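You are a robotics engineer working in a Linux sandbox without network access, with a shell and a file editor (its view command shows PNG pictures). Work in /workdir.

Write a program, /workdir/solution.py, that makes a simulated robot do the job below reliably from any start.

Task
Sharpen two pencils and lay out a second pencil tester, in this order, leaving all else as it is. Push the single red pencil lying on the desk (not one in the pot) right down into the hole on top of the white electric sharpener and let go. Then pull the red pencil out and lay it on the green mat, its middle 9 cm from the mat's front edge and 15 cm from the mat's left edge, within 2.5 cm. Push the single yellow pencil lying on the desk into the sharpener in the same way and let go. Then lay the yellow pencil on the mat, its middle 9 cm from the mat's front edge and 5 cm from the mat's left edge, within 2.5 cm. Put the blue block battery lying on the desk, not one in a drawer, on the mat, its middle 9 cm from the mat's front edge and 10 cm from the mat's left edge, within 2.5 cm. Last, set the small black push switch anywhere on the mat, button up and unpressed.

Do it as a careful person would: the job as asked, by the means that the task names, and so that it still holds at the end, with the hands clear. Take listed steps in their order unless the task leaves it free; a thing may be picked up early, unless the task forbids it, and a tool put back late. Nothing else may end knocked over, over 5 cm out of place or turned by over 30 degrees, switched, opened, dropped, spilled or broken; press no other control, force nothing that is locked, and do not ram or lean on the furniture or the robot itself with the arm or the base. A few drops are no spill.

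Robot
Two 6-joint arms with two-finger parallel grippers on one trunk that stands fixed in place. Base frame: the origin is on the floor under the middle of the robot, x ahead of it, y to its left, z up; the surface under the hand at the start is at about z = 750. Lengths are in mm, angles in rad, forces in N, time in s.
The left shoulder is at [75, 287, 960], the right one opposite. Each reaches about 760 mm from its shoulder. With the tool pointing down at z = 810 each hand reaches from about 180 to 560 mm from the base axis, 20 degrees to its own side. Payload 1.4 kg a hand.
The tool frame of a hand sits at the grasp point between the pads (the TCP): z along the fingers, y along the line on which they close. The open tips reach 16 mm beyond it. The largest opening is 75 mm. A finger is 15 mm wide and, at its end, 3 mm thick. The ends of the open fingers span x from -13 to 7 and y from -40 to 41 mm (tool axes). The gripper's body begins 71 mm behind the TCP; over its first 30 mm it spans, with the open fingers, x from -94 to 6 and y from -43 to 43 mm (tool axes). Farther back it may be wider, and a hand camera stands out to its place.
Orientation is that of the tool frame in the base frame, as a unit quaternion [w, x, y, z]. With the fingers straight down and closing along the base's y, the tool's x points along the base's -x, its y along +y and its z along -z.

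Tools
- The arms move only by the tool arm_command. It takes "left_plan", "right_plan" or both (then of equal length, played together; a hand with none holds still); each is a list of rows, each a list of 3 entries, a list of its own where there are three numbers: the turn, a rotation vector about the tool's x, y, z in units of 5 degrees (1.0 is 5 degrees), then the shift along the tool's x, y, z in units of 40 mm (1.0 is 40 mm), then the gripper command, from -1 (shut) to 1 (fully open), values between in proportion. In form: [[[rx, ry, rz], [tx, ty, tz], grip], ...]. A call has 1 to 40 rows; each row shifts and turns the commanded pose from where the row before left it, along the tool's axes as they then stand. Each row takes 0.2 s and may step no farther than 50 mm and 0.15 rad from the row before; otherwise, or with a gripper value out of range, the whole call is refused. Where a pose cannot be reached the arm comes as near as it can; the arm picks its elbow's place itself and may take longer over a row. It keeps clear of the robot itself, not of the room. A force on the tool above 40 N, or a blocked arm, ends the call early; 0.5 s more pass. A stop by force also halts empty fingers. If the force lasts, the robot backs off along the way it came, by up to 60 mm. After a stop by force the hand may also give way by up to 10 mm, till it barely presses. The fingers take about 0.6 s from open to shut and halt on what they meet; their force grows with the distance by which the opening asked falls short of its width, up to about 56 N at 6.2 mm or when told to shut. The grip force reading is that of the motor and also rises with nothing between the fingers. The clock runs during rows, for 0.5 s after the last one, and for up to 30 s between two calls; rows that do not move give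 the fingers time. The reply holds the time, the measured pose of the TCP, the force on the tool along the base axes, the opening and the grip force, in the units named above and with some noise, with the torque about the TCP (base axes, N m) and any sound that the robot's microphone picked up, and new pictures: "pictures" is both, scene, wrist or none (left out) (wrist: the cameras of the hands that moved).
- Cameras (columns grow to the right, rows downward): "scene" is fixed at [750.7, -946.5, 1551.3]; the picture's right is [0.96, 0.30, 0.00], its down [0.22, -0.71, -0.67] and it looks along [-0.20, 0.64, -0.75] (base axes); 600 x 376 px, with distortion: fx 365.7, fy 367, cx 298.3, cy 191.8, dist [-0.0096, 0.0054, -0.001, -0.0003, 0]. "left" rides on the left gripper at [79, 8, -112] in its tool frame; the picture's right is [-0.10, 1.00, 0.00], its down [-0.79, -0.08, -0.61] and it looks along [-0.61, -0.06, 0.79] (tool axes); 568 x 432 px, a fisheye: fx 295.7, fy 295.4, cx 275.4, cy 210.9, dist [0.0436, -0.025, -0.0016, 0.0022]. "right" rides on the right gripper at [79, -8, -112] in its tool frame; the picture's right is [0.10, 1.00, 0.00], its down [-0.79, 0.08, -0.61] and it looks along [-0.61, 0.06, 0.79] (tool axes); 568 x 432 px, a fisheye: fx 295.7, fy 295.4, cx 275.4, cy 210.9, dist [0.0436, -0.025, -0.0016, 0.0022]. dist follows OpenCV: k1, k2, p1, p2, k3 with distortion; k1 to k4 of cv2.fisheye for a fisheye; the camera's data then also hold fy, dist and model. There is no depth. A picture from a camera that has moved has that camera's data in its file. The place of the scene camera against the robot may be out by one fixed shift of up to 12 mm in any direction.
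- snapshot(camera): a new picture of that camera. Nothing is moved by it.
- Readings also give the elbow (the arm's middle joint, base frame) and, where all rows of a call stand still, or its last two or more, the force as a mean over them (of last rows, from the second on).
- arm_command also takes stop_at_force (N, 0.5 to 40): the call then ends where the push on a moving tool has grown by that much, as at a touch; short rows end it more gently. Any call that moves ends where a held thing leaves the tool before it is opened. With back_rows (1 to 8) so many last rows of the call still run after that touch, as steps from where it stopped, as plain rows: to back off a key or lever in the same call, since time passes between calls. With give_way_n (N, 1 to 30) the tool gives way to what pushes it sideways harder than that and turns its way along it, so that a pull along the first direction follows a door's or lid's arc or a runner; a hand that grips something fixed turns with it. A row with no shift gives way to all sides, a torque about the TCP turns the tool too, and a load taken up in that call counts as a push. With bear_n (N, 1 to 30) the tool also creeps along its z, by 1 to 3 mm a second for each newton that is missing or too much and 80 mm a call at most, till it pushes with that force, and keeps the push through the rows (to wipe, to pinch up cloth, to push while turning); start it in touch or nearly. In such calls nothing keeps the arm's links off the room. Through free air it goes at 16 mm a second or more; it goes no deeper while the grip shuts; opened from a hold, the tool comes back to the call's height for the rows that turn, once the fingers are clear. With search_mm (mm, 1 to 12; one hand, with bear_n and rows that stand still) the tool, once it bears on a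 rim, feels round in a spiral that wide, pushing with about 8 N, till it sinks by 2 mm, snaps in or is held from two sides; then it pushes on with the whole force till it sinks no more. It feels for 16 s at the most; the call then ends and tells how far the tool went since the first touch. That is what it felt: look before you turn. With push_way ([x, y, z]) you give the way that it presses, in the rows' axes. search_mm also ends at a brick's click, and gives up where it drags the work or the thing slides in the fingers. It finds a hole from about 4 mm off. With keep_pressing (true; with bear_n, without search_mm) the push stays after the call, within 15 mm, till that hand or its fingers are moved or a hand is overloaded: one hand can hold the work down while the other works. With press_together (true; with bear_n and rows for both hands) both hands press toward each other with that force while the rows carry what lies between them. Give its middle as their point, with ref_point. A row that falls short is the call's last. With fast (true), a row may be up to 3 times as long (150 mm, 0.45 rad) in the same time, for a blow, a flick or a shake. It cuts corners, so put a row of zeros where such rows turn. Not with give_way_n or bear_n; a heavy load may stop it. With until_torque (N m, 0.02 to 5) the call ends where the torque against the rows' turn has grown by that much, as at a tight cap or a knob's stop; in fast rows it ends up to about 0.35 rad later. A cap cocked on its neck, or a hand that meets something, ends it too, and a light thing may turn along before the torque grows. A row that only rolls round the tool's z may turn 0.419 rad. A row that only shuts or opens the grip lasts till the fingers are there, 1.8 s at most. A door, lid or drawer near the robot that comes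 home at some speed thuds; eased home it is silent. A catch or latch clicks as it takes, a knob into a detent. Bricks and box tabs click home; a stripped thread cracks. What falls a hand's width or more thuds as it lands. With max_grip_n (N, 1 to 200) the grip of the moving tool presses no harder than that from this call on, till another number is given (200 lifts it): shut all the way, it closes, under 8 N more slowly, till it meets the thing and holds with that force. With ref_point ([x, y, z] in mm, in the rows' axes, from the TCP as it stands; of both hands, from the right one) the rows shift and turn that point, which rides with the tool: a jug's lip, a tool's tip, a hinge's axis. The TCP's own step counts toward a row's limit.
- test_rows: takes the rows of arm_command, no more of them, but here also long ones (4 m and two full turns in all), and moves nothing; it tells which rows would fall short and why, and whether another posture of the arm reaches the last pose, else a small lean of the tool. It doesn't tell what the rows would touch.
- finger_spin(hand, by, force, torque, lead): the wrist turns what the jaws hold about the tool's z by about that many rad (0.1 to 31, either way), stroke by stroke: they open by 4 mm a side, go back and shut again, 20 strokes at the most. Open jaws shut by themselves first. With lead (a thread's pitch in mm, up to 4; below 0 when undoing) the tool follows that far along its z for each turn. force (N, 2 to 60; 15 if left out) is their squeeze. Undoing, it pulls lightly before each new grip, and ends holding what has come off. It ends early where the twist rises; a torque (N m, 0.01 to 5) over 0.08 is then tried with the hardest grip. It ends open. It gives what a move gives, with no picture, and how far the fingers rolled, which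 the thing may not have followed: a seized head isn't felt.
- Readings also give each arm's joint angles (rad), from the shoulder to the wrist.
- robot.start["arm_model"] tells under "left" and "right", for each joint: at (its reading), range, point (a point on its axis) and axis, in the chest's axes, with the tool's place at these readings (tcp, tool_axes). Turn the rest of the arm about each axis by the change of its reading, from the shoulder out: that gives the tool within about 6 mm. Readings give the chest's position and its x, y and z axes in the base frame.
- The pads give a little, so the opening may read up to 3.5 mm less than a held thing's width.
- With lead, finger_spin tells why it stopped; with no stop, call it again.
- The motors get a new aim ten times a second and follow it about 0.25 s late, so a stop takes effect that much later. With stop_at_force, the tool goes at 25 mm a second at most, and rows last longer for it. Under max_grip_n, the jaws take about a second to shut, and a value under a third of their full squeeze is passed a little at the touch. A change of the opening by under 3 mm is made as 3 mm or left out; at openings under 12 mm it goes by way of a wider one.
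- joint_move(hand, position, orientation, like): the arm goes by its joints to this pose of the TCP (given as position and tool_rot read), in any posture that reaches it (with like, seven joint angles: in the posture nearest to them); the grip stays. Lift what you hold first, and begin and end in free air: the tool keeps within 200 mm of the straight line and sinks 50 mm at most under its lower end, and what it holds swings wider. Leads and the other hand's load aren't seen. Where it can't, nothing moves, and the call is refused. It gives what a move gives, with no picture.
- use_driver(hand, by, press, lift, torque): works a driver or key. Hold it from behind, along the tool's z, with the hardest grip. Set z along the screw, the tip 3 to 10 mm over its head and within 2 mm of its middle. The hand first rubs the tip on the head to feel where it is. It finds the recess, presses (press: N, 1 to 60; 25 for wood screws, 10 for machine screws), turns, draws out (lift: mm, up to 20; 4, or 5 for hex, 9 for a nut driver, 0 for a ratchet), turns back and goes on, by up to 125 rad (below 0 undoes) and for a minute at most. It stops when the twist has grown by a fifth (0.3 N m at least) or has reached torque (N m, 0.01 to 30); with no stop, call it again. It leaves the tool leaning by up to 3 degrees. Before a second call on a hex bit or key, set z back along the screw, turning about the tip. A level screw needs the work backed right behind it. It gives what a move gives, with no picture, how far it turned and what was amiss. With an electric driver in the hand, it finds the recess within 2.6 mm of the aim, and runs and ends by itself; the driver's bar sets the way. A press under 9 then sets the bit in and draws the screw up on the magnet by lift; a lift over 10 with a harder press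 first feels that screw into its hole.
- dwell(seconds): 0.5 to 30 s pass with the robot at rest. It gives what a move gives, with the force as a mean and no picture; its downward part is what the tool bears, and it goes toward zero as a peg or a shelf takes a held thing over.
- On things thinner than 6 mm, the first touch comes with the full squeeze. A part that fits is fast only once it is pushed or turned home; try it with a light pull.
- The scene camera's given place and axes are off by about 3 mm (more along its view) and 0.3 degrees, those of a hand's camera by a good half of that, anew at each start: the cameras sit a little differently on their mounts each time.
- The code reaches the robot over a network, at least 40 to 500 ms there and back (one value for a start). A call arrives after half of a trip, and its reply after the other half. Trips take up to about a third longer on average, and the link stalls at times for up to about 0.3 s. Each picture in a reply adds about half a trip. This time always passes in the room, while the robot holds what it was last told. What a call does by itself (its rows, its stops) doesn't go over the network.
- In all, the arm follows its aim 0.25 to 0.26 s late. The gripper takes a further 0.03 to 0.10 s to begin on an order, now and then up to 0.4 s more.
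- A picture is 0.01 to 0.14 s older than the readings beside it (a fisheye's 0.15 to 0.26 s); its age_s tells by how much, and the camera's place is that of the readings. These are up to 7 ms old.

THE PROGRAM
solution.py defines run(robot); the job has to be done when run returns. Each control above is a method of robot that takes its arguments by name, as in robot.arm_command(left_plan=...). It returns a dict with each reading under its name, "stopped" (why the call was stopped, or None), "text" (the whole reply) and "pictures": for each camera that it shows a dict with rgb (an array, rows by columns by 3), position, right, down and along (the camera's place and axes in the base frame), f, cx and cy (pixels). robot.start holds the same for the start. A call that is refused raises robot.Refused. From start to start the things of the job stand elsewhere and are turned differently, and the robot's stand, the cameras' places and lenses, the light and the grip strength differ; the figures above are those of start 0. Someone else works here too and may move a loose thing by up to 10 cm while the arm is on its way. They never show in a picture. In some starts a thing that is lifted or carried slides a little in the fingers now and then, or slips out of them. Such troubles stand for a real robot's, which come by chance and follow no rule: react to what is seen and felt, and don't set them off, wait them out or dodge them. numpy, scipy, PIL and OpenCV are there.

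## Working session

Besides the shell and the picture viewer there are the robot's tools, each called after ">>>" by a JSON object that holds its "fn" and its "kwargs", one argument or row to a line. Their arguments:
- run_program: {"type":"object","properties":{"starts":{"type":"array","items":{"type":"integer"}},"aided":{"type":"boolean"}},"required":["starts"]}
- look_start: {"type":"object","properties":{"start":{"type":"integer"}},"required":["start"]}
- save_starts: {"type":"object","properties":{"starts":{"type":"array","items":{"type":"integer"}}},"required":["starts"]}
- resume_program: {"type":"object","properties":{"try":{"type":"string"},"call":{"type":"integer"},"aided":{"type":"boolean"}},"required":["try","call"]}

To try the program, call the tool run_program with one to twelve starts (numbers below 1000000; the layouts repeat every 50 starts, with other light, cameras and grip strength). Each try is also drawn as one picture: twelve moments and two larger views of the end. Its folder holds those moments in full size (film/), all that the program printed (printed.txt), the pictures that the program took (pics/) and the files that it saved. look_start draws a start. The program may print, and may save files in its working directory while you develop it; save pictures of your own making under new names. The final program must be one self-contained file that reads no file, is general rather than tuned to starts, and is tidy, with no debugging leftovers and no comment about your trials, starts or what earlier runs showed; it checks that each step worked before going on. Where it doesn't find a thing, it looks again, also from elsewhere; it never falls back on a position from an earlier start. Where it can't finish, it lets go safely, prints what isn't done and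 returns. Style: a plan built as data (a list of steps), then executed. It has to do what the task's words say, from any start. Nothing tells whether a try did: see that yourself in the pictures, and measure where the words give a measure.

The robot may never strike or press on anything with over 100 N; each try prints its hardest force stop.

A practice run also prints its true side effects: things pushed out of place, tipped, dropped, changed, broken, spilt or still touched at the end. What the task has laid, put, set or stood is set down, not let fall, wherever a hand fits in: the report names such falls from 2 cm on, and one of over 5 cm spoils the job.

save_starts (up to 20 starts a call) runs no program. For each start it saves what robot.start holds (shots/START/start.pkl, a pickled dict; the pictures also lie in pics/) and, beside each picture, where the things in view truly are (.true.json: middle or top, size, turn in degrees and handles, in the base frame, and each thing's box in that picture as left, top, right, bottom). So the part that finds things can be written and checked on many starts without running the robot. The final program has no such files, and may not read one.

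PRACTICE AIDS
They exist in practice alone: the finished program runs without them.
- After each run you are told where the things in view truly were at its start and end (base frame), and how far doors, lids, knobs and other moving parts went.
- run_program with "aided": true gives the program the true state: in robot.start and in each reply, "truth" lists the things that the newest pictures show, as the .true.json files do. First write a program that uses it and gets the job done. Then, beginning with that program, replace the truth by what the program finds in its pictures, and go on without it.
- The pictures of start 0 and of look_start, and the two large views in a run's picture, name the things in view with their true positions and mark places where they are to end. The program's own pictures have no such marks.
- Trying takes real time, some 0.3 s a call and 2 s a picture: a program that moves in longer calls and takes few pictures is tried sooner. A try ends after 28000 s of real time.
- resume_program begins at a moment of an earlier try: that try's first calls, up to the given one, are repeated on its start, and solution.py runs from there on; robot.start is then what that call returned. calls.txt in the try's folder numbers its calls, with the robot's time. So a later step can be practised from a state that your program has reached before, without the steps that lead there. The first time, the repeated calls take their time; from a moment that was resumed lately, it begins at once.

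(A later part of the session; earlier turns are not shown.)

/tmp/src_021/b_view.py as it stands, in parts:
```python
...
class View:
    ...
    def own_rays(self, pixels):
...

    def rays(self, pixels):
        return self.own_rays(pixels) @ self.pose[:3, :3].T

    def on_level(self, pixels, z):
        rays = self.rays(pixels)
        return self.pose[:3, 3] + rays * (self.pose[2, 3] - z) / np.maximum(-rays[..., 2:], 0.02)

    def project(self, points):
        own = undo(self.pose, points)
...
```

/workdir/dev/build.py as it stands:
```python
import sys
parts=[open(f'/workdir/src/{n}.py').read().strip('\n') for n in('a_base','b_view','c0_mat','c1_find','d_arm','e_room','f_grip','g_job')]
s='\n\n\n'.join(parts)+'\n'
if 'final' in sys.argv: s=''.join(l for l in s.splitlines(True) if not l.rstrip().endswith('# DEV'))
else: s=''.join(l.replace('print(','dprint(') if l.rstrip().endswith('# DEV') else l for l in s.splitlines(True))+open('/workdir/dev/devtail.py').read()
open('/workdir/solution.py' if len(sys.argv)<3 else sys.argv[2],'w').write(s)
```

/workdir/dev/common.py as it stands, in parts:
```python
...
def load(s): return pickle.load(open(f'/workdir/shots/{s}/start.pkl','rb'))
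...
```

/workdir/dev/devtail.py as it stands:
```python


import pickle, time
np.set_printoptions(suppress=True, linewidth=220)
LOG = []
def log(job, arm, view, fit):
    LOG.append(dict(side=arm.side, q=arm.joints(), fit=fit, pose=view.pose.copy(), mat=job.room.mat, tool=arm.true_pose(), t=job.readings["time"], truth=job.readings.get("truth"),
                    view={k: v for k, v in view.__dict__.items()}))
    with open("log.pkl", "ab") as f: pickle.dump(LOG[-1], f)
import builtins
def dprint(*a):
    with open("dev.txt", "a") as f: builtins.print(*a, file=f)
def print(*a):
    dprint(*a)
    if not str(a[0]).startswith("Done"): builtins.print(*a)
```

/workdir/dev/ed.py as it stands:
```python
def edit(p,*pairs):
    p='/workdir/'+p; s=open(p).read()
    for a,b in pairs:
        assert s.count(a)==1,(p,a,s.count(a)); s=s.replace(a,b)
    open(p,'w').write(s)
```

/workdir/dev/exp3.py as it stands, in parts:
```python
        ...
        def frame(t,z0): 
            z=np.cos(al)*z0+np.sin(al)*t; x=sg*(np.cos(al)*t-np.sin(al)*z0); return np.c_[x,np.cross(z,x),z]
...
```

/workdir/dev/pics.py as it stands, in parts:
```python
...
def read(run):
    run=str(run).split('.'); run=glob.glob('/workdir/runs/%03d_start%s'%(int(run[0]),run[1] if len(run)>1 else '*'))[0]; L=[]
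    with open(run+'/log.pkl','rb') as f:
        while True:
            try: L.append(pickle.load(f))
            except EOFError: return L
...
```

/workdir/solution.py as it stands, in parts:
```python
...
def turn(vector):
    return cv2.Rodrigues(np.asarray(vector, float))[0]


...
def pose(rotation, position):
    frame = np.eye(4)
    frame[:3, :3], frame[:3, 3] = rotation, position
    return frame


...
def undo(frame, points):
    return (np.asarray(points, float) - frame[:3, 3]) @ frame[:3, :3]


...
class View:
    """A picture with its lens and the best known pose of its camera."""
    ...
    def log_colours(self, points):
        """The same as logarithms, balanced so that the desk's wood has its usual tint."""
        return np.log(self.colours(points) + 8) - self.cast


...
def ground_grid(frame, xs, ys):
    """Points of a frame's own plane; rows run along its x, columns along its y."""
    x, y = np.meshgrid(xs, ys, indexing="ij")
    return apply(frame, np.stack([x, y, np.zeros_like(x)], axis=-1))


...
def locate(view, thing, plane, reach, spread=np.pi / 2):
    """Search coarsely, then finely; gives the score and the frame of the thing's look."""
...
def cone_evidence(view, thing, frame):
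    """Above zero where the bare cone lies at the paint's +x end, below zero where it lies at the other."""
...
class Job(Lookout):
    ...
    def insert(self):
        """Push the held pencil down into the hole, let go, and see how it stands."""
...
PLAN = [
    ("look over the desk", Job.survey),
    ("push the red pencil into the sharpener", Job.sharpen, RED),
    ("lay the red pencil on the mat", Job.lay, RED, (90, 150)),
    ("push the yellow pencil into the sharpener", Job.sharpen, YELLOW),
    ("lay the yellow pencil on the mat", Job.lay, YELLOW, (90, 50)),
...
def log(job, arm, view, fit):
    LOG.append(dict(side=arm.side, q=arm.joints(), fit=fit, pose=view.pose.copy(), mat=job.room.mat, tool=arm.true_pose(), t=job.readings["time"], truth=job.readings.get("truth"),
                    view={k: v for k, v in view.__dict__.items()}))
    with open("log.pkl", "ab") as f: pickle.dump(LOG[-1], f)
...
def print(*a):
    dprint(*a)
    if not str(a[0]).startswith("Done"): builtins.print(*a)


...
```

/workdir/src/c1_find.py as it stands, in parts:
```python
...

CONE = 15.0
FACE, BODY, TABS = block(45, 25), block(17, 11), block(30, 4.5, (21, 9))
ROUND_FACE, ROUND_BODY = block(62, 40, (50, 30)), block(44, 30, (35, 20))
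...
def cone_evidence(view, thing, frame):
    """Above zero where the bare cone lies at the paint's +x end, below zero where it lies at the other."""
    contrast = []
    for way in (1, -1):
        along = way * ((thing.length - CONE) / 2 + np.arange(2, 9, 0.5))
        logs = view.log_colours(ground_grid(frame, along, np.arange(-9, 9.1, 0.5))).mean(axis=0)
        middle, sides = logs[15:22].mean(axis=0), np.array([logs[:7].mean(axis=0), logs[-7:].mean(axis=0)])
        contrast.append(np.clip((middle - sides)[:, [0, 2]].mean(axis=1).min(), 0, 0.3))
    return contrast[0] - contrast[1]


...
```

```bash
cd /workdir && cat src/e_room.py src/f_grip.py
```

```text
# ---------------------------------------------------------------- room to move

# Balls (x, y, z, radius) that cover a finger, y counted from its pad, and the rest of the hand.
FINGER_BALLS = np.array([[2, 0, 9, 8], [-5, -4, -9, 17], [-15, -6, -33, 29], [-3, 16, -55, 16],
                         [-46, 2, -56, 26], [-87, 15, -62, 15]], float)
HAND_BALLS = np.array([[-71, 22, -84, 26], [-71, -22, -84, 26], [-18, 20, -86, 24], [-18, -20, -86, 24],
                       [-44, 0, -125, 42], [40, 0, -114, 15], [84, 0, -121, 24]], float)
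BEAM = ([-80, -425, 790], [162, 425, 860])
MAST_PLACE, MAST_RADIUS = np.array([-45.0, 0.0]), 45.0
# In the mat's frame: the back of the desk with cabinet and lamp, and the glassware on the left.
KEEP_OUT = [([235, -2000, -100], [2000, 2000, 2000]), ([-120, 465, -100], [2000, 2000, 200])]
SAFE_SLACK = 0.1


def arm_balls(arm, q, opening, load, errors):
    """Balls over the hand, its load and the wrist, and balls over the two long links."""
    shoulder, elbow, pitch, wrist = arm.chain(q + errors[:6])[0] + errors[6:9]
    tool = arm.true_pose(q, errors)
    fingers = (FINGER_BALLS + [0, opening / 2, 0, 0])[:, None] * [[1, 1, 1, 1], [1, -1, 1, 1]]
    hand = np.vstack([*fingers, HAND_BALLS, *load])
    outward = unit(np.cross(wrist - pitch, level(arm.sign * q[0] + np.pi / 2)))
    joints = [[*wrist, 45], [*(wrist + 55 * outward), 40], [*pitch, 48]]
    links = [[*(a + part * (b - a)), 48] for a, b in ((shoulder, elbow), (elbow, pitch))
             for part in (0, 0.25, 0.5, 0.75)]
    return np.vstack([np.c_[apply(tool, hand[:, :3]), hand[:, 3]], joints]), np.array(links)


def ball_gap(a, b):
    return (np.linalg.norm(a[:, None, :3] - b[None, :, :3], axis=2) - a[:, None, 3] - b[None, :, 3]).min()


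def sight_gap(eye, target, balls):
    """How far the balls stay from a line of sight."""
    return ball_gap(np.c_[np.linspace(eye, target + 30 * unit(eye - target), 14), np.zeros(14)], balls)


def beam_gap(arm, start, end):
    """How far a line, as this arm's camera places it, stays from the beam that carries the arms."""
    return box_distance(np.linspace(start, end, 30) - arm.errors[6:9], *BEAM).min()


class Room:
    """What an arm has to keep clear of, and ways round it."""

    def __init__(self, mat, arms):
        self.mat, self.arms, self.places = mat, arms, {}
        self.hole = self.standing = None
        self.troubled = []
        self.dice = np.random.default_rng(0)

    def other(self, arm):
        return next(a for a in self.arms if a is not arm)

    def ground(self, point):
        """The height of the mat or desk under a point."""
        x, y, _ = undo(self.mat, point)
        return MAT_Z if 0 < x < MAT_DEPTH and -MAT_WIDTH < y < 0 else DESK_Z

    def beam_front(self):
        """The x of the beam's front, as the cameras place it."""
        return BEAM[1][0] + np.mean([arm.errors[6] for arm in self.arms])

    def balls_of(self, arm):
        """Balls over an arm and what it holds, and over a pencil that stands in the sharpener."""
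        balls = [*arm_balls(arm, arm.joints(), arm.opening, arm.load, arm.errors)]
        if self.standing:
            balls.append(np.c_[self.hole + np.outer(np.arange(10, 120, 20), UP), np.zeros(6)])
        return np.vstack(balls)

    def clearances(self, arm, q, opening, load=(), others=None, floor=None):
        """The gaps between the arm and each other thing; with no floor, fingers may come down to the desk."""
        hand, links = arm_balls(arm, q, opening, load, arm.errors)
        at, radius = hand[:, :3], hand[:, 3]
        gaps = [box_distance(undo(self.mat, at), *box) for box in KEEP_OUT]
        # The robot guards its body by its readings, so the hand has to clear it by those as well.
        for own in (at - arm.errors[6:9], arm_balls(arm, q, opening, load, 0 * arm.errors)[0][:, :3]):
            gaps += [box_distance(own, *BEAM), np.linalg.norm(own[:, :2] - MAST_PLACE, axis=1) - MAST_RADIUS]
        if self.hole is None:
            gaps.append(at[:, 2] - HOLE_Z)
        else:
            out = np.linalg.norm(at[:, :2] - self.hole[:2], axis=1)
            gaps += [box_distance(np.c_[out, at[:, 2]], [-99, 0], [58, HOLE_Z - 40]),
                     box_distance(np.c_[out, at[:, 2]], [-99, 0], [20, HOLE_Z - 16]) - 16]
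        low = at[:, 2] - radius - floor if floor else (at[:, 2] - radius - MAT_Z - 20)[6:]
        apart = np.inf if others is None else ball_gap(np.vstack([hand, links]), others) - 15
        return np.r_[(gaps - radius).min(axis=1), ball_gap(hand[:-3], links[:4]), apart, low.min()]

    def way(self, arm, goal):
        """Joint vectors that lead to the goal through free air, or None."""
        others, start = self.balls_of(self.other(arm)), arm.joints()

        def gaps(q):
            return self.clearances(arm, q, arm.opening, arm.load, others, MAT_Z + 35)

        def free(a, b):
            steps = np.linspace(a, b, int(abs(b - a).max() / 0.08) + 3)[1:]
            return all(np.all(gaps(q) > needed) for q in self.dice.permutation(steps))

        needed = np.minimum(np.minimum(gaps(start), gaps(goal)) - 1.5, 12)
        if gaps(goal)[:-1].min() < 0:
            return None
        if free(start, goal):
            return [goal]
        for spread in np.linspace(0.1, 0.8, 250):
            via = (start + goal) / 2 + spread * self.dice.normal(size=6)
            if arm.slack(via) > SAFE_SLACK and gaps(via).min() > 15 and free(start, via) and free(via, goal):
                return [via, goal]
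        return None

    def viewpoints(self, arm, target, distance, elevation):
        """Bearings and postures from which the hand's camera sees the target above its fingers, the best first."""
        found, now, others = [], arm.joints(), self.balls_of(self.other(arm))
        for side, up, far, roll in itertools.product(
                np.radians(np.arange(0, 360, 15)), np.radians(elevation + np.array([-12, 0, 15])),
                distance * np.array([1, 1.25, 1.55, 1.9]), np.radians(np.arange(0, 360, 45))):
            back = np.cos(up) * level(side) + np.sin(up) * UP
            under = unit(np.cross(back, np.cross(level(side), UP)))
            rotation = np.c_[under, np.cross(-back, under), -back] @ turn(UP * roll) @ turn([0, 0.3, 0])
            eye = target + far * back
            q = arm.rough_joints(pose_with(rotation, arm.mount[:3, 3], eye))
            if arm.slack(q) > 2 * SAFE_SLACK:
                cost = 2 * far / distance + abs(up - np.radians(elevation)) + 0.15 * abs(q - now).max()
                found.append((cost + 0.5 * max(0, 0.5 - arm.slack(q)), side, eye, q))
        for _, side, eye, q in sorted(found, key=lambda entry: entry[0]):
            if (sight_gap(eye, target, others) > 8 and beam_gap(arm, eye, target) > 12
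                    and self.clearances(arm, q, FULL_OPENING, (), others, MAT_Z + 50).min() > 15):
                yield side, q


# ---------------------------------------------------------------- choosing a grip

LIFT, BACK_OFF, PLAY = 75.0, 35.0, 14.0
AWAY_FROM_BEAM = np.array([75.0, 0.0, 0.0])
# How far from its point a pencil may be held, and what that costs.
PENCIL_HOLDS = [(80, 0.0), (68, 0.25), (95, 0.3), (112, 0.65), (45, 8.0), (128, 8.0), (24, 9.0)]


class Grip(NamedTuple):
    """An arm's hold on a thing (the tool's pose in the thing's frame), and the frame that it is taken from."""
    thing: Thing
    arm: Arm
    hold: np.ndarray
    source: np.ndarray


def upright(place):
    return place[2, 0] < -0.7


def backed(tool, by):
    return shifted(tool, -by * tool[:3, 2])


def resting(tool, opening, ground):
    """The tool's pose, raised as far as the corners of its fingertips need to stay above the ground."""
    corners = [FINGERTIP + [x, y * (opening / 2 + 3), 0] for x in (-6, 6) for y in (-1, 1)]
    return raised(tool, max(0, ground - apply(tool, corners)[:, 2].min()))


def postures(place, hold):
    """The tool's pose at a place, and the poses by which it comes and goes."""
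    tool = place @ hold
    if upright(place):
        return [tool, raised(tool, LIFT), backed(tool, BACK_OFF), raised(tool, LIFT / 2)]
    return [backed(tool, part * LIFT) for part in (0, 1, 1 / 3, 2 / 3)]


def holds(thing, depth):
    """Ways to hold a thing across its width with the fingertips so far past its middle, and their costs."""
    alongs = [(cost, thing.length / 2 - far) for far, cost in PENCIL_HOLDS] if thing.pencil else [(0.0, 0.0)]
    for (cost, along), flip, tilt in itertools.product(alongs, (0, np.pi), np.radians(np.arange(-32, 33, 8))):
        rotation = turn([0, -tilt, 0]) @ turn(UP * flip) @ DOWN
        yield cost + 2 * abs(tilt), pose_with(rotation, FINGERTIP, np.array([along, 0, -depth]))


def leaning(frame, cost, steps):
    """A lying thing's frame, and the same rolled by up to so many small steps, with their costs."""
    return [(cost + 0.85 * abs(k), turned(frame, [0.12 * k, 0, 0])) for k in range(-steps, steps + 1)]


def loosely(thing, frame):
    """Frames near enough to a lying thing's own for the closing fingers to set it right."""
    return [place for k in range(-2, 3)
            for place in leaning(turned(frame, UP * k * 8 / thing.length), 1.5 * abs(k), 2)]


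def all_round(frame):
    """A pencil's frame in every roll about its axis."""
    return [(0.0, turned(frame, [roll, 0, 0])) for roll in np.radians(np.arange(0, 360, 10))]


def crowding(room, thing, place, hold):
    """The cost of a thing and the open fingers round it coming near the other things that lie about."""
    half = (thing.width + PLAY) / 2
    fingers = [[x, way * (half + thick), z] for way in (1, -1) for x in (-8, 0, 8)
               for thick, z in ((0, 16), (3, 16), (5, 8), (8, -2))]
    points = np.vstack([apply(place @ hold, fingers), apply(place, np.linspace(-thing.tip, thing.tip, 20))])
    gap = np.inf
    for other, frame in room.places.items():
        if other not in (thing, HOLE):
            corner = np.array([other.length, other.width, other.height]) / 2
            gap = min(gap, box_distance(undo(frame, points), -corner, corner).min())
    return 0.8 * max(0, 4 - gap)


def ill_luck(room, arm, tool):
    """The cost of a pose near those that have led to trouble before."""
    gaps = [difference(tool, old) for other, old in room.troubled if other is arm]
    count = sum(np.linalg.norm(shift) < 20 and np.linalg.norm(twist) < 0.13 for shift, twist in gaps)
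    return 0.8 * count if count < 3 else np.inf


def within_reach(arm, hold, places):
    """The places that an arm can reach with this hold, the easiest first."""
    found = []
    for cost, place in places:
        if arm.slack(arm.rough_joints(place @ hold)) > SAFE_SLACK:
            slack = min(arm.slack(arm.rough_joints(tool)) for tool in postures(place, hold)[:3])
            if slack > SAFE_SLACK:
                across = upright(place) * max(0, 0.6 + np.sign(arm.base[1]) * (place @ hold)[1, 2])
                found.append((cost + 4 * max(0, 0.5 - slack) + 2 * across, place))
    return sorted(found, key=lambda entry: entry[0])


def best_place(room, thing, arm, hold, places):
    """Of places within reach, the cost and frame of the best one at which the hand has room."""
    best = np.inf, None
    for cost, place in places:
        if cost >= best[0]:
            break
        cost += crowding(room, thing, place, hold) + ill_luck(room, arm, place @ hold)
        joints = [arm.joints_for(tool) for tool in postures(place, hold)] if cost < best[0] else [None]
        if min(map(arm.slack, joints)) > SAFE_SLACK / 2:
            gap = min(room.clearances(arm, q, thing.width + PLAY).min() for q in joints)
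            cost += 0.15 * max(0, 18 - gap)
            if gap > 3 and cost < best[0]:
                best = cost, place
    return best


def choose_grip(room, thing, source, targets):
    """The easiest grip that takes a thing from where it is to one of the targets, or None."""
    sources, depth = (all_round(source), 6.0) if upright(source) else (loosely(thing, source), thing.height / 2)
    options = []
    for arm, (cost, hold) in itertools.product(room.arms, holds(thing, depth)):
        starts = within_reach(arm, hold, sources)
        ends = starts and within_reach(arm, hold, targets)
        if ends:
            options.append((cost + starts[0][0] + ends[0][0], cost, arm, hold, starts, ends))
    least, grip = np.inf, None
    for bound, cost, arm, hold, starts, ends in sorted(options, key=lambda entry: entry[0]):
        if bound >= least:
            break
        start_cost, start = best_place(room, thing, arm, hold, starts)
        cost += start_cost + best_place(room, thing, arm, hold, ends)[0]
        if cost < least:
            least, grip = cost, Grip(thing, arm, hold, start)
    if grip: print("    grip", thing.name, grip.arm.side, "cost", round(least, 2), "z", grip.hold[:3, 2].round(2), "x", grip.hold[0, 0].round(1), "along", apply(grip.hold, FINGERTIP)[0].round(), np.degrees(grip.arm.joints_for(grip.source @ grip.hold)).round())  # DEV
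    return grip


def choose_pinch(room, middle, opening):
    """The arm and the pose, leaning away from the beam, that best bring the open fingers round a point."""
    best = np.inf, None, None
    for arm, tilt, past in itertools.product(room.arms, np.radians([12, 22, 30]), (6, 3, 0)):
        tips = [middle[0] - past, middle[1], DESK_Z]
        tool = resting(pose_with(turn([0, tilt, 0]) @ DOWN, FINGERTIP, tips), opening, DESK_Z)
        joints = [arm.joints_for(way) for way in (tool, backed(tool, LIFT), shifted(tool, AWAY_FROM_BEAM))]
        if min(map(arm.slack, joints)) > SAFE_SLACK:
            gap = min(room.clearances(arm, q, opening, floor=DESK_Z - 25).min() for q in joints)
            cost = 0.15 * max(0, 10 - gap) - 0.2 * past + tilt + 0.001 * np.linalg.norm(arm.base - middle)
            cost += ill_luck(room, arm, tool)
            if gap > -2 and cost < best[0]:
                best = cost, arm, tool
                print("    pinch", arm.side, np.degrees(tilt).round(), past, round(gap, 1), np.degrees(joints[0]).round())  # DEV
    return best[1:]
```

```bash
cd /workdir && python3 dev/build.py && cat > dev/t28.py <<'E'
import sys,glob,pickle,numpy as np,os
sys.path.insert(0,'/workdir'); sys.path.insert(0,'/workdir/dev')
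import solution as S
from multiprocessing import Pool
def one(run):
    out=[]; L=[]
    try:
        with open(run+'/log.pkl','rb') as f:
            while True:
                try: L.append(pickle.load(f))
                except EOFError: break
    except Exception as e: return out
    for i,e in enumerate(L):
        if not e.get('truth') or 'view' not in e or not isinstance(e['view'],dict) or 'cast' not in e['view']: continue
        v=S.View.__new__(S.View); v.__dict__.update(e['view'])
        # offset between program frame and truth: unknown, search 40
        for t in e['truth']:
            if 'pencil' in t['name'] and 'centre' in t and t['centre'][2]<760 and t['size'][0] in (138,150,137,139,149,151):
                th=S.RED if t['size'][0]<144 else S.YELLOW
                c=np.array(t['centre']); 
                if np.linalg.norm(v.pose[:3,3]-c)>420: continue
                x,y,_=S.undo(e['mat'],c); g=753 if 0<x<450 and -600<y<0 else 750
                sc,fr=S.locate(v,th,S.pose(S.turn(S.UP*np.radians(t['yaw'])),[c[0],c[1],g+3.5]),36,0.15)
                if sc>0.4:
                    logs=[v.log_colours(S.ground_grid(fr,w*((th.length-15)/2+np.arange(-6,20,0.5)),np.arange(-9,9.1,0.5))) for w in (1,-1)]
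                    out.append(dict(run=os.path.basename(run),i=i,name=t['name'],g=g,sc=sc,logs=np.array(logs),dist=np.linalg.norm(v.pose[:3,3]-c),ev=S.cone_evidence(v,th,fr),own=S.undo(fr,v.pose[:3,3])))
    return out
if __name__=='__main__':
    os.chdir('/tmp')
    with Pool(4) as p: R=sum(p.map(one,sorted(glob.glob('/workdir/runs/0*'))),[])
    pickle.dump(R,open('/workdir/dev/cones.pkl','wb'))
    print(len(R)); 
    import collections
    for k,c in sorted(collections.Counter((r['name'],r['g'],int(np.sign(r['ev'])*(abs(r['ev'])>=0.1))) for r in R).items()): print(k,c)
E
nproc; time python3 dev/t28.py
```

```text
2multiprocessing.pool.RemoteTraceback: 
"""
Traceback (most recent call last):
  File "/workdir/dev/t28.py", line 14, in one
    if not e.get('truth') or 'view' not in e or not isinstance(e['view'],dict) or 'cast' not in e['view']: continue
           ^^^^^
AttributeError: 'list' object has no attribute 'get'
"""

The above exception was the direct cause of the following exception:

Traceback (most recent call last):
  File "/workdir/dev/t28.py", line 30, in <module>
    with Pool(4) as p: R=sum(p.map(one,sorted(glob.glob('/workdir/runs/0*'))),[])
                             ~~~~~^^^^^^^^^^^^^^^^^^^^^^^^^^^^^^^^^^^^^^^^^^^
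AttributeError: 'list' object has no attribute 'get'

real	6m54.866s
user	13m18.309s
sys	0m15.747s
```

```bash
cd /workdir && sed -i "s/if not e.get('truth')/if not isinstance(e,dict) or not e.get('truth')/; s/Pool(4)/Pool(2)/; s#sorted(glob.glob('/workdir/runs/0\*'))#sorted(glob.glob('/workdir/runs/0*'))[-60:]#" dev/t28.py && time OMP_NUM_THREADS=1 timeout 560 python3 dev/t28.py
```

```text
2026
('blunt pencil', 750, -1) 2
('blunt pencil', 750, 0) 375
('blunt pencil', 750, 1) 908
('blunt pencil', 753, -1) 21
('blunt pencil', 753, 0) 181
('blunt pencil', 753, 1) 539
real	5m22.330s
user	9m54.596s
sys	0m8.085s
```

```bash
cd /workdir && cat > dev/t29.py <<'E'
import pickle,numpy as np,collections
R=pickle.load(open('/workdir/dev/cones.pkl','rb'))
al=np.arange(-6,20,0.5)
def ev(r,a,b,cap,norm=False):
    c=[]
    for L in r['logs']:
        logs=L[(al>=a)&(al<b)].mean(axis=0)
        middle,sides=logs[15:22].mean(axis=0),np.array([logs[:7].mean(axis=0),logs[-7:].mean(axis=0)])
        x=(middle-sides)[:,[0,2]].mean(axis=1).min()
        if norm:
            green=np.clip((sides[:,1]-sides[:,0]).mean(),0,None)
            x=x/(1+norm*green)
        c.append(np.clip(x,0,cap))
    return c[0]-c[1]
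for a,b,cap,n in [(2,9,.3,0),(3,9,.3,0),(4,9,.3,0),(4,10,.3,0),(5,10,.3,0),(2,9,.3,2),(3,9,.3,2),(3,9,.3,4),(4,9,.3,2),(4,9,.3,4),(3,9,.5,2),(3,8,.5,2),(2,9,1,3),(3,9,1,3)]:
    C=collections.Counter((r['g'],int(np.sign(e)*(abs(e)>=0.1))) for r in R for e in [ev(r,a,b,cap,n)])
    print((a,b,cap,n),[C[(g,s)] for g in (750,753) for s in (-1,0,1)])
import cv2
bad=[r for r in R if r['ev']<=-0.1]
for r in bad: print(r['run'],r['i'],r['g'],round(r['sc'],2),round(r['ev'],2),r['own'].round())
ims=[np.hstack([np.clip(np.exp(L)*110,0,255) for L in r['logs']]+[np.full((52,4,3),255)]) for r in bad[:24]]
while len(ims)%6: ims.append(ims[0]*0)
cv2.imwrite('/workdir/dev/m.png',cv2.resize(np.vstack([np.hstack(ims[i:i+6]) for i in range(0,len(ims),6)]).astype(np.uint8)[:,:,::-1],None,fx=2.5,fy=2.5))
E
python3 dev/t29.py
```

```text
(2, 9, 0.3, 0) [2, 375, 908, 21, 181, 539]
(3, 9, 0.3, 0) [2, 386, 897, 14, 180, 547]
(4, 9, 0.3, 0) [2, 397, 886, 17, 167, 557]
(4, 10, 0.3, 0) [2, 416, 867, 12, 166, 563]
(5, 10, 0.3, 0) [2, 431, 852, 15, 160, 566]
(2, 9, 0.3, 2) [1, 373, 911, 1, 120, 620]
(3, 9, 0.3, 2) [1, 385, 899, 1, 123, 617]
(3, 9, 0.3, 4) [1, 384, 900, 0, 229, 512]
(4, 9, 0.3, 2) [1, 396, 888, 1, 134, 606]
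(4, 9, 0.3, 4) [1, 395, 889, 0, 236, 505]
(3, 9, 0.5, 2) [1, 383, 901, 1, 123, 617]
(3, 8, 0.5, 2) [1, 365, 919, 0, 122, 619]
(2, 9, 1, 3) [1, 371, 913, 0, 152, 589]
(3, 9, 1, 3) [1, 383, 901, 0, 161, 580]
017_start8 45 753 0.73 -0.13 [-125.  -46.  200.]
018_start14 32 753 0.92 -0.11 [-125.  -53.  174.]
018_start15 19 753 0.9 -0.16 [-263.  172.  207.]
018_start16 39 753 0.67 -0.27 [-316.  133.  179.]
018_start16 43 753 0.74 -0.19 [-308.  108.  192.]
018_start18 20 753 0.91 -0.1 [-264.  196.  149.]
019_start19 25 753 0.55 -0.3 [-217.  280.  193.]
019_start19 26 753 0.55 -0.3 [-216.  280.  194.]
019_start19 28 753 0.54 -0.3 [-220.  277.  194.]
019_start20 38 753 0.95 -0.11 [-149. -158.  189.]
019_start21 29 753 0.95 -0.21 [-207.  121.  128.]
019_start21 39 753 0.7 -0.12 [-337. -149.  126.]
019_start28 31 753 0.94 -0.14 [-212.  122.  128.]
019_start28 37 753 0.79 -0.11 [-305. -110.  183.]
023_start20 11 750 0.4 -0.13 [ 89. 236. 209.]
025_start30 53 753 0.72 -0.12 [-289.  -64.  166.]
025_start44 37 753 0.48 -0.13 [-165.  -47.  106.]
026_start12 54 753 0.95 -0.11 [-172. -139.  184.]
026_start32 36 750 0.92 -0.24 [191. -27. 219.]
026_start32 42 753 0.42 -0.28 [274.  56. 120.]
026_start8 36 753 0.9 -0.12 [-171.  158.  128.]
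026_start8 37 753 0.71 -0.19 [289. 111. 166.]
026_start8 49 753 0.69 -0.11 [-195.  -68.  168.]
```

View /workdir/dev/m.png

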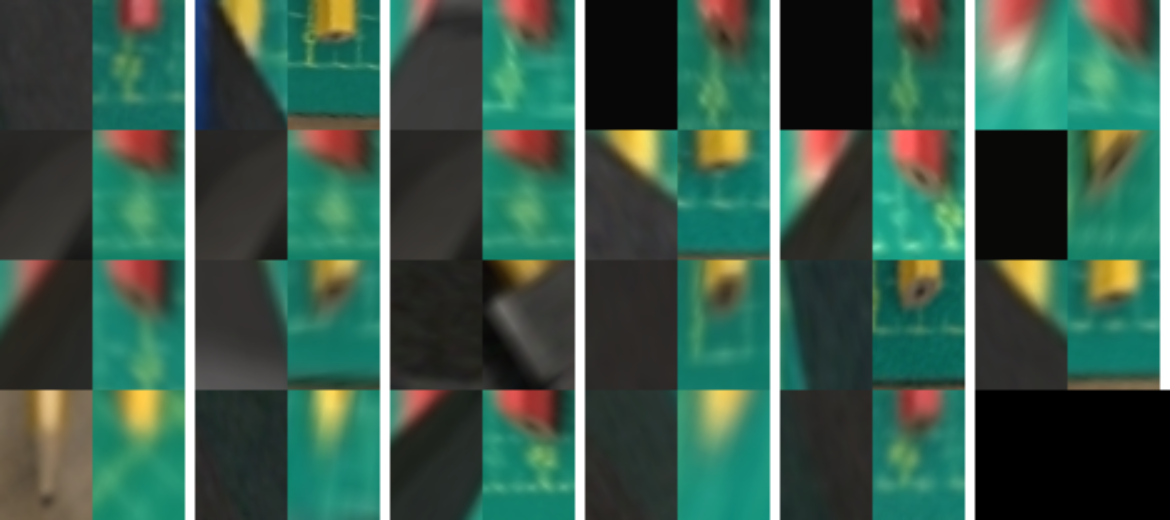

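```bash
cd /workdir && python3 - <<'E'
import sys; sys.path.insert(0,'/workdir/dev')
from ed import edit
edit('src/c1_find.py',
("np.arange(2, 9, 0.5))","np.arange(3, 8, 0.5))"),
("""        contrast.append(np.clip((middle - sides)[:, [0, 2]].mean(axis=1).min(), 0, 0.3))
""","""        # Anything pale stands out more against the green mat than the cone does against wood.
        green = max(0, np.mean(sides[:, 1] - sides[:, 0]))
        contrast.append(np.clip((middle - sides)[:, [0, 2]].mean(axis=1).min() / (1 + 2 * green), 0, 0.3))
"""))
E
cut -c1-170 runs/026_start32/dev.txt | grep -v "look " | sed -n 150,260p | grep -v "notice \(red\|yellow\)"
```

```text
Done: lay the yellow pencil on the mat
    grip block battery right cost 0.56 z [ 0.28  0.   -0.96] x -1.0 along 0.0 [ 26.  29. 121.  15.  96.  23.]
      notice block battery 1.01 [-68.6 -99.2  14. ] 1 
      notice push switch 0.88 [ -98.8 -147.     0. ] 57 
      notice block battery 1.04 [ -68.1 -101.2   14. ] -1 
      press 3 [ 2.1 -0.9  1.8] [-4.2, -0.5, 5.3]
      press 6 [0.9 0.3 1.4] [-5.2, -1.8, 10.0]
      shut 25.5 51.1
DROP block battery [ 511. -151.  830.]
Trouble: slip
      notice block battery 0.97 [  61.  -101.1   17. ] -1 
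    grip block battery right cost 0.74 z [ 0.14  0.   -0.99] x -1.0 along 0.0 [18. 57. 67. 48. 93. 19.]
      notice block battery 1.06 [  59.5 -100.1   17. ] 1 
      notice push switch 0.58 [ 125.5 -140.7    3. ] -17 
      notice block battery 1.06 [  59.5 -100.1   17. ] 1 
      press 3 [2.2 0.4 2.2] [-3.1, -0.3, 1.5]
      press 6 [2.3 0.4 1.7] [-5.5, -1.8, 5.6]
      shut 25.5 51.0
      press 3 [5.2 1.5 2.8] [-3.9, -1.3, 1.5]
      press 6 [4.2 1.2 2. ] [2.8, 1.4, 5.7]
      notice block battery 1.07 [ 91.5 -97.5  17. ] 1 
Done: put the battery on the mat
    grip push switch right cost 0.28 z [ 0.14  0.   -0.99] x -1.0 along 0.0 [ 22.  27. 125.  22.  86. -34.]
      notice push switch 0.93 [ -98.3 -148.2    0. ] 57 
      notice block battery 0.2 [-186.8 -225.    14. ] -19 
      notice push switch 0.88 [ -98.5 -147.5    0. ] 57 
      press 3 [-1.2 -1.7  2.1] [-1.9, -1.1, 7.7]
      press 6 [-0.9 -1.   1.7] [-5.6, -1.5, 13.5]
      shut 11.7 51.0
DROP push switch [ 473. -232.  829.]
Trouble: slip
      notice push switch 0.77 [  26.4 -180.8    3. ] 2 
    grip push switch right cost 0.56 z [ 0.28  0.   -0.96] x -1.0 along 0.0 [ 10.  40. 101.  23.  92.   7.]
      notice push switch 0.81 [  25.9 -180.8    3. ] 2 
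      notice block battery 0.89 [ 89.4 -99.8  17. ] 6 
      notice push switch 0.77 [  27.9 -180.8    3. ] 2 
      press 3 [-0.8 -0.5  1.7] [-6.2, -1.0, 3.7]
      press 6 [-0.8 -0.1  1.2] [-6.9, -0.2, 7.6]
      shut 11.7 50.3
      press 3 [-0.8 -1.6  2. ] [-3.9, -0.4, 3.6]
      press 6 [-1.1 -0.7  1.5] [-3.0, -0.6, 7.9]
      notice push switch 0.8 [  38.5 -221.     3. ] -2 
Done: set the push switch on the mat
      notice block battery 1.06 [ 91.4 -99.3  17. ] 0 
      notice push switch 0.78 [  38.5 -221.5    3. ] -2 
Done: check the layout
```

```bash
cd /workdir && cat dev/build.py; python3 dev/build.py final && wc -l solution.py && awk 'length>120{print FILENAME": "FNR}' solution.py; grep -n "DEV\|truth\|open(\|pickle\|LOG\|print(" solution.py; python3 -m pyflakes solution.py 2>&1 | head; head -22 solution.py; python3 - <<'E'
import ast,re,collections
src=open('/workdir/solution.py').read(); t=ast.parse(src)
words=collections.Counter(re.findall(r'[A-Za-z_]\w*',src))
for n in ast.walk(t):
    if isinstance(n,(ast.FunctionDef,ast.ClassDef)) and words[n.name]<2: print('unused def',n.name)
    if isinstance(n,ast.FunctionDef):
        st={m.id for m in ast.walk(n) if isinstance(m,ast.Name) and isinstance(m.ctx,ast.Store)}|{a.arg for a in n.args.args}
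        ld={m.id for m in ast.walk(n) if isinstance(m,ast.Name) and isinstance(m.ctx,ast.Load)}
        for x in st-ld-{'_','self'}: print('unused local',n.name,x)
for n in t.body:
    if isinstance(n,ast.Assign):
        for m in ast.walk(n.targets[0]):
            if isinstance(m,ast.Name) and words[m.id]<2: print('unused const',m.id)
E
```

```text
import sys
parts=[open(f'/workdir/src/{n}.py').read().strip('\n') for n in('a_base','b_view','c0_mat','c1_find','d_arm','e_room','f_grip','g_job')]
s='\n\n\n'.join(parts)+'\n'
if 'final' in sys.argv: s=''.join(l for l in s.splitlines(True) if not l.rstrip().endswith('# DEV'))
else: s=''.join(l.replace('print(','dprint(') if l.rstrip().endswith('# DEV') else l for l in s.splitlines(True))+open('/workdir/dev/devtail.py').read()
open('/workdir/solution.py' if len(sys.argv)<3 else sys.argv[2],'w').write(s)
1560 solution.py
615:            print("The aim was not set anew:", refusal)
1534:                print("Trouble:", trouble)
1556:            print("Not done:", "; ".join(step[0] for step in PLAN[number:]))
1558:        print("Done:", words)
1560:        print("Not done: take the hands clear")
python3.13: No module named pyflakes
import itertools
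from typing import NamedTuple

import cv2
import numpy as np
from scipy import ndimage
from scipy.optimize import least_squares
from scipy.spatial.transform import Rotation

DESK_Z, MAT_Z = 750.0, 753.0
MAT_DEPTH, MAT_WIDTH, MAT_GRID, MAT_BORDER = 450.0, 600.0, 50.0, 10.0
HOLE_Z, HOLE_DEPTH = 847.0, 37.0
WOOD_TINT = np.array([0.18, 0.0, -0.32])
UP = np.array([0.0, 0.0, 1.0])


class Trouble(Exception):
    """A step did not work out."""


# ---------------------------------------------------------------- geometry

unused def on_level
```

```bash
cd /workdir && grep -n "on_level\|\.rays(" src/*.py dev/sim.py dev/mock.py dev/summ.py dev/*tail.py | cut -c1-150; grep -n "def " solution.py | wc -l
```

```text
src/b_view.py:44:    def on_level(self, pixels, z):
src/b_view.py:45:        rays = self.rays(pixels)
157
```

```bash
cd /workdir && python3 - <<'E'
import sys; sys.path.insert(0,'/workdir/dev')
from ed import edit
edit('src/b_view.py',
("""    def rays(self, pixels):
        return self.own_rays(pixels) @ self.pose[:3, :3].T

    def on_level(self, pixels, z):
        rays = self.rays(pixels)
        return self.pose[:3, 3] + rays * (self.pose[2, 3] - z) / np.maximum(-rays[..., 2:], 0.02)

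""",""))
edit('src/a_base.py',
("import itertools\n",'''"""Sharpen the red and the yellow pencil, then lay them, the battery and the push switch on the mat.

The mat's outline and grid show where the hands' cameras truly are, which corrects the arms' readings.
Each step of PLAN checks its result in pictures and is tried again from what it finds.
Lengths are in mm, angles in rad; a frame or pose is a 4 x 4 matrix in the base frame.
"""
import itertools
'''),
("    \"\"\"A step did not work out.\"\"\"\n","    \"\"\"A step did not work out.\"\"\"\n"))
edit('src/c1_find.py',
("CONE = 15.0\nFACE","FACE"))
edit('src/a_base.py',
("WOOD_TINT = ","CONE = 15.0  # the bare end of a pencil\nWOOD_TINT = "))
E
python3 dev/build.py final && python3 -c "import solution; print(len(solution.PLAN))" && grep -n "#" solution.py | grep -v "# ------" | cut -c1-170; cp solution.py /tmp/final_A.py
```

```text
8
19:CONE = 15.0  # the bare end of a pencil
425:        # Anything pale stands out more against the green mat than the cone does against wood.
463:# How far the real arm may differ from its readings: joint zeros, base shift and turn,
464:# tool shift and turn, link lengths, and the sag of the three pitch joints.
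492:    # -- readings
506:    # -- kinematics
581:    # -- moves
668:# Balls (x, y, z, radius) that cover a finger, y counted from its pad, and the rest of the hand.
675:# In the mat's frame: the back of the desk with cabinet and lamp, and the glassware on the left.
740:        # The robot guards its body by its readings, so the hand has to clear it by those as well.
799:# How far from its point a pencil may be held, and what that costs.
946:# Where the cameras are pointed in a search, and the part of the desk that is searched, in the mat's frame.
1111:    # -- at the sharpener
1205:    # -- taking hold
1309:        # One picture gives no depth, but the pencil has to pass through the hole.
1345:    # -- letting go
1468:    # -- the steps
```

>>> {"fn": "run_program", "kwargs": {
  "starts": [3016,3107,3204,3325,3440,3520,3609,3717,3845,3900,4012,4128]
}}

```text
start 3016: the program ran to its end; ended at 354 s after 191 calls; force stops 0; side effects: none; picture: runs/027_start3016/film.png
truly, at the start (base frame, mm): blunt pencil middle [304.0, -9.0, 753.0], turned 0.0 degrees; sharpener hole top [490.0, 170.0, 810.0], turned -90.0 degrees; craft mat middle [666.0, -300.0, 751.0], turned -90.0 degrees; blunt pencil middle [347.0, 20.0, 753.0], turned 180.0 degrees; block battery middle [374.0, -100.0, 759.0], turned -90.0 degrees; push switch middle [195.0, -137.0, 753.0], turned -72.0 degrees; push switch button middle [195.0, -137.0, 759.0], slid to -0.0 (shut 0.0, open 2.0); electric pencil sharpener middle [490.0, 170.0, 798.0], turned -90.0 degrees; shavings drawer middle [475.0, 170.0, 764.0], slid to 0.0 (shut 0.0, open 48.0); beech block middle [403.0, 311.0, 754.0], turned -103.0 degrees; acrylic bar middle [437.0, 294.0, 752.0], turned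 -88.0 degrees; steel bar middle [471.0, 318.0, 752.0], turned -96.0 degrees; glued pencil middle [627.0, -218.0, 762.0], turned 9.0 degrees; copper strip middle [505.0, 300.0, 751.0], turned -81.0 degrees; glued pencil middle [631.0, -252.0, 762.0], turned 9.0 degrees; taped battery middle [644.0, -232.0, 762.0], turned -81.0 degrees
truly, at the end (base frame, mm): blunt pencil middle [531.0, -156.0, 756.0], turned 0.0 degrees; sharpener hole top [490.0, 170.0, 810.0], turned -90.0 degrees; craft mat middle [666.0, -300.0, 751.0], turned -90.0 degrees; blunt pencil middle [533.0, -53.0, 756.0], turned 0.0 degrees; block battery middle [536.0, -99.0, 762.0], turned -90.0 degrees; push switch middle [479.0, -203.0, 756.0], turned 1.0 degrees; beech block middle [403.0, 311.0, 754.0], turned -103.0 degrees; acrylic bar middle [437.0, 294.0, 752.0], turned -88.0 degrees; finished pencil tester middle [272.0, 550.0, 762.0], turned -90.0 degrees; glass test dish middle [445.0, 420.0, 765.0], turned -90.0 degrees; steel bar middle [471.0, 318.0, 752.0], turned -96.0 degrees; water beaker middle [440.0, 525.0, 796.0], turned -90.0 degrees; electric pencil sharpener middle [490.0, 170.0, 798.0], turned -90.0 degrees; copper strip middle [505.0, 300.0, 751.0], turned -81.0 degrees; tape strip middle [499.0, -447.0, 754.0], its own corners [[480.0, -437.0, 754.0], [479.0, -456.0, 754.0], [518.0, -457.0, 758.0], [518.0, -438.0, 758.0]], 100% lying open; shavings drawer middle [475.0, 170.0, 764.0], slid to 0.0 (shut 0.0, open 48.0)
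truly, parts that move: push switch button slides from 0 (shut) to 2 (open) mm: -0 at the start, -0 to -0 on the way, -0 at the end; shavings drawer slides from 0 (shut) to 48 (open) mm: 0 at the start, 0 to 0 on the way, 0 at the end; tester button slides from 0 (shut) to 2 (open) mm: -0 at the start, -0 to -0 on the way, -0 at the end; sharpener power switch turns from -10 (shut) to 10 (open) degrees: 10 at the start, 10 to 10 on the way, 10 at the end; top right parts cabinet drawer slides from 0 (shut) to 125 (open) mm: 0 at the start, 0 to 0 on the way, 0 at the end; middle right parts cabinet drawer slides from 0 (shut) to 125 (open) mm: 0 at the start, 0 to 0 on the way, 0 at the end; lamp button slides from 0 (shut) to 3 (open) mm: -0 at the start, -0 to -0 on the way, -0 at the end
Done: look over the desk
Done: push the red pencil into the sharpener
Done: lay the red pencil on the mat
Done: push the yellow pencil into the sharpener
Done: lay the yellow pencil on the mat
Done: put the battery on the mat
Done: set the push switch on the mat
Done: check the layout

start 3107: the program ran to its end; ended at 391 s after 203 calls; force stops 0; side effects: none; picture: runs/027_start3107/film.png
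truly, at the start (base frame, mm): blunt pencil middle [360.0, -62.0, 753.0], turned 0.0 degrees; sharpener hole top [540.0, 120.0, 810.0], turned -90.0 degrees; craft mat middle [716.0, -350.0, 751.0], turned -90.0 degrees; blunt pencil middle [406.0, -15.0, 753.0], turned 180.0 degrees; block battery middle [424.0, -150.0, 759.0], turned -90.0 degrees; push switch middle [211.0, -222.0, 753.0], turned -168.0 degrees; electric pencil sharpener middle [540.0, 120.0, 798.0], turned -90.0 degrees; shavings drawer middle [525.0, 120.0, 764.0], slid to 0.0 (shut 0.0, open 48.0); beech block middle [453.0, 261.0, 754.0], turned -103.0 degrees; acrylic bar middle [487.0, 244.0, 752.0], turned -88.0 degrees; steel bar middle [521.0, 268.0, 752.0], turned -96.0 degrees; copper strip middle [555.0, 250.0, 751.0], turned -81.0 degrees; glass test dish middle [495.0, 370.0, 765.0], turned -90.0 degrees; release card middle [551.0, -530.0, 753.0], turned -87.0 degrees
truly, at the end (base frame, mm): blunt pencil middle [571.0, -197.0, 756.0], turned 159.0 degrees; sharpener hole top [540.0, 120.0, 810.0], turned -90.0 degrees; craft mat middle [716.0, -350.0, 751.0], turned -90.0 degrees; blunt pencil middle [580.0, -102.0, 756.0], turned 0.0 degrees; block battery middle [584.0, -147.0, 762.0], turned -90.0 degrees; push switch middle [529.0, -234.0, 756.0], turned 90.0 degrees; finished pencil tester middle [322.0, 500.0, 762.0], turned -90.0 degrees; beech block middle [453.0, 261.0, 754.0], turned -103.0 degrees; glass test dish middle [495.0, 370.0, 765.0], turned -90.0 degrees; water beaker middle [490.0, 475.0, 796.0], turned -90.0 degrees; acrylic bar middle [487.0, 244.0, 752.0], turned -88.0 degrees; steel bar middle [521.0, 268.0, 752.0], turned -96.0 degrees; roll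 of clear tape middle [470.0, 565.0, 759.0], turned -90.0 degrees; copper strip middle [555.0, 250.0, 751.0], turned -81.0 degrees; electric pencil sharpener middle [540.0, 120.0, 798.0], turned -90.0 degrees; shavings drawer middle [525.0, 120.0, 764.0], slid to 0.0 (shut 0.0, open 48.0)
truly, parts that move: shavings drawer slides from 0 (shut) to 48 (open) mm: 0 at the start, 0 to 0 on the way, 0 at the end; push switch button slides from 0 (shut) to 2 (open) mm: -0 at the start, -0 to -0 on the way, -0 at the end; middle right parts cabinet drawer slides from 0 (shut) to 125 (open) mm: 0 at the start, 0 to 0 on the way, 0 at the end; top right parts cabinet drawer slides from 0 (shut) to 125 (open) mm: 0 at the start, 0 to 0 on the way, 0 at the end; sharpener power switch turns from -10 (shut) to 10 (open) degrees: 10 at the start, 10 to 10 on the way, 10 at the end; tester button slides from 0 (shut) to 2 (open) mm: -0 at the start, -0 to -0 on the way, -0 at the end
Done: look over the desk
Done: push the red pencil into the sharpener
Done: lay the red pencil on the mat
Done: push the yellow pencil into the sharpener
Done: lay the yellow pencil on the mat
Done: put the battery on the mat
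Done: set the push switch on the mat
Done: check the layout

start 3204: the program ran to its end; ended at 353 s after 172 calls; force stops 0; side effects: none; picture: runs/027_start3204/film.png
truly, at the start (base frame, mm): blunt pencil middle [398.0, -110.0, 753.0], turned 0.0 degrees; sharpener hole top [540.0, 120.0, 810.0], turned -90.0 degrees; craft mat middle [716.0, -350.0, 751.0], turned -90.0 degrees; blunt pencil middle [391.0, -79.0, 753.0], turned 180.0 degrees; block battery middle [424.0, -150.0, 759.0], turned -90.0 degrees; push switch middle [286.0, -215.0, 753.0], turned -44.0 degrees; electric pencil sharpener middle [540.0, 120.0, 798.0], turned -90.0 degrees; shavings drawer middle [525.0, 120.0, 764.0], slid to 0.0 (shut 0.0, open 48.0); beech block middle [453.0, 261.0, 754.0], turned -103.0 degrees; acrylic bar middle [487.0, 244.0, 752.0], turned -88.0 degrees; steel bar middle [521.0, 268.0, 752.0], turned -96.0 degrees; copper strip middle [555.0, 250.0, 751.0], turned -81.0 degrees
truly, at the end (base frame, mm): blunt pencil middle [586.0, -201.0, 756.0], turned 159.0 degrees; sharpener hole top [540.0, 120.0, 810.0], turned -90.0 degrees; craft mat middle [716.0, -350.0, 751.0], turned -90.0 degrees; blunt pencil middle [583.0, -108.0, 756.0], turned -1.0 degrees; block battery middle [586.0, -150.0, 762.0], turned -90.0 degrees; push switch middle [529.0, -230.0, 756.0], turned 0.0 degrees; finished pencil tester middle [322.0, 500.0, 762.0], turned -90.0 degrees; beech block middle [453.0, 261.0, 754.0], turned -103.0 degrees; glass test dish middle [495.0, 370.0, 765.0], turned -90.0 degrees; water beaker middle [490.0, 475.0, 796.0], turned -90.0 degrees; acrylic bar middle [487.0, 244.0, 752.0], turned -88.0 degrees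; steel bar middle [521.0, 268.0, 752.0], turned -96.0 degrees; roll of clear tape middle [470.0, 565.0, 759.0], turned -90.0 degrees; copper strip middle [555.0, 250.0, 751.0], turned -81.0 degrees; electric pencil sharpener middle [540.0, 120.0, 798.0], turned -90.0 degrees; tape strip middle [549.0, -497.0, 754.0], its own corners [[529.0, -487.0, 754.0], [529.0, -506.0, 754.0], [568.0, -507.0, 758.0], [568.0, -488.0, 758.0]], 100% lying open
truly, parts that move: shavings drawer slides from 0 (shut) to 48 (open) mm: 0 at the start, 0 to 0 on the way, 0 at the end; push switch button slides from 0 (shut) to 2 (open) mm: -0 at the start, -0 to -0 on the way, -0 at the end; sharpener power switch turns from -10 (shut) to 10 (open) degrees: 10 at the start, 10 to 10 on the way, 10 at the end; lamp button slides from 0 (shut) to 3 (open) mm: -0 at the start, -0 to -0 on the way, -0 at the end; top right parts cabinet drawer slides from 0 (shut) to 125 (open) mm: 0 at the start, 0 to 0 on the way, 0 at the end; middle right parts cabinet drawer slides from 0 (shut) to 125 (open) mm: 0 at the start, 0 to 0 on the way, 0 at the end; tester button slides from 0 (shut) to 2 (open) mm: -0 at the start, -0 to -0 on the way, -0 at the end
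Done: look over the desk
Done: push the red pencil into the sharpener
Done: lay the red pencil on the mat
Done: push the yellow pencil into the sharpener
Done: lay the yellow pencil on the mat
Done: put the battery on the mat
Done: set the push switch on the mat
Done: check the layout

start 3325: the program ran to its end; ended at 355 s after 188 calls; force stops 0; side effects: none; picture: runs/027_start3325/film.png
truly, at the start (base frame, mm): blunt pencil middle [353.0, -65.0, 753.0], turned 0.0 degrees; sharpener hole top [490.0, 170.0, 810.0], turned -90.0 degrees; craft mat middle [666.0, -300.0, 751.0], turned -90.0 degrees; blunt pencil middle [351.0, 10.0, 753.0], turned 180.0 degrees; block battery middle [374.0, -100.0, 759.0], turned -90.0 degrees; push switch middle [202.0, -56.0, 753.0], turned -82.0 degrees; push switch button middle [202.0, -56.0, 759.0], slid to -0.0 (shut 0.0, open 2.0); electric pencil sharpener middle [490.0, 170.0, 798.0], turned -90.0 degrees; shavings drawer middle [475.0, 170.0, 764.0], slid to 0.0 (shut 0.0, open 48.0); beech block middle [403.0, 311.0, 754.0], turned -103.0 degrees; acrylic bar middle [437.0, 294.0, 752.0], turned -88.0 degrees; glued pencil middle [627.0, -218.0, 762.0], turned 9.0 degrees; steel bar middle [471.0, 318.0, 752.0], turned -96.0 degrees; glued pencil middle [631.0, -252.0, 762.0], turned 9.0 degrees; copper strip middle [505.0, 300.0, 751.0], turned -81.0 degrees; taped battery middle [644.0, -232.0, 762.0], turned -81.0 degrees
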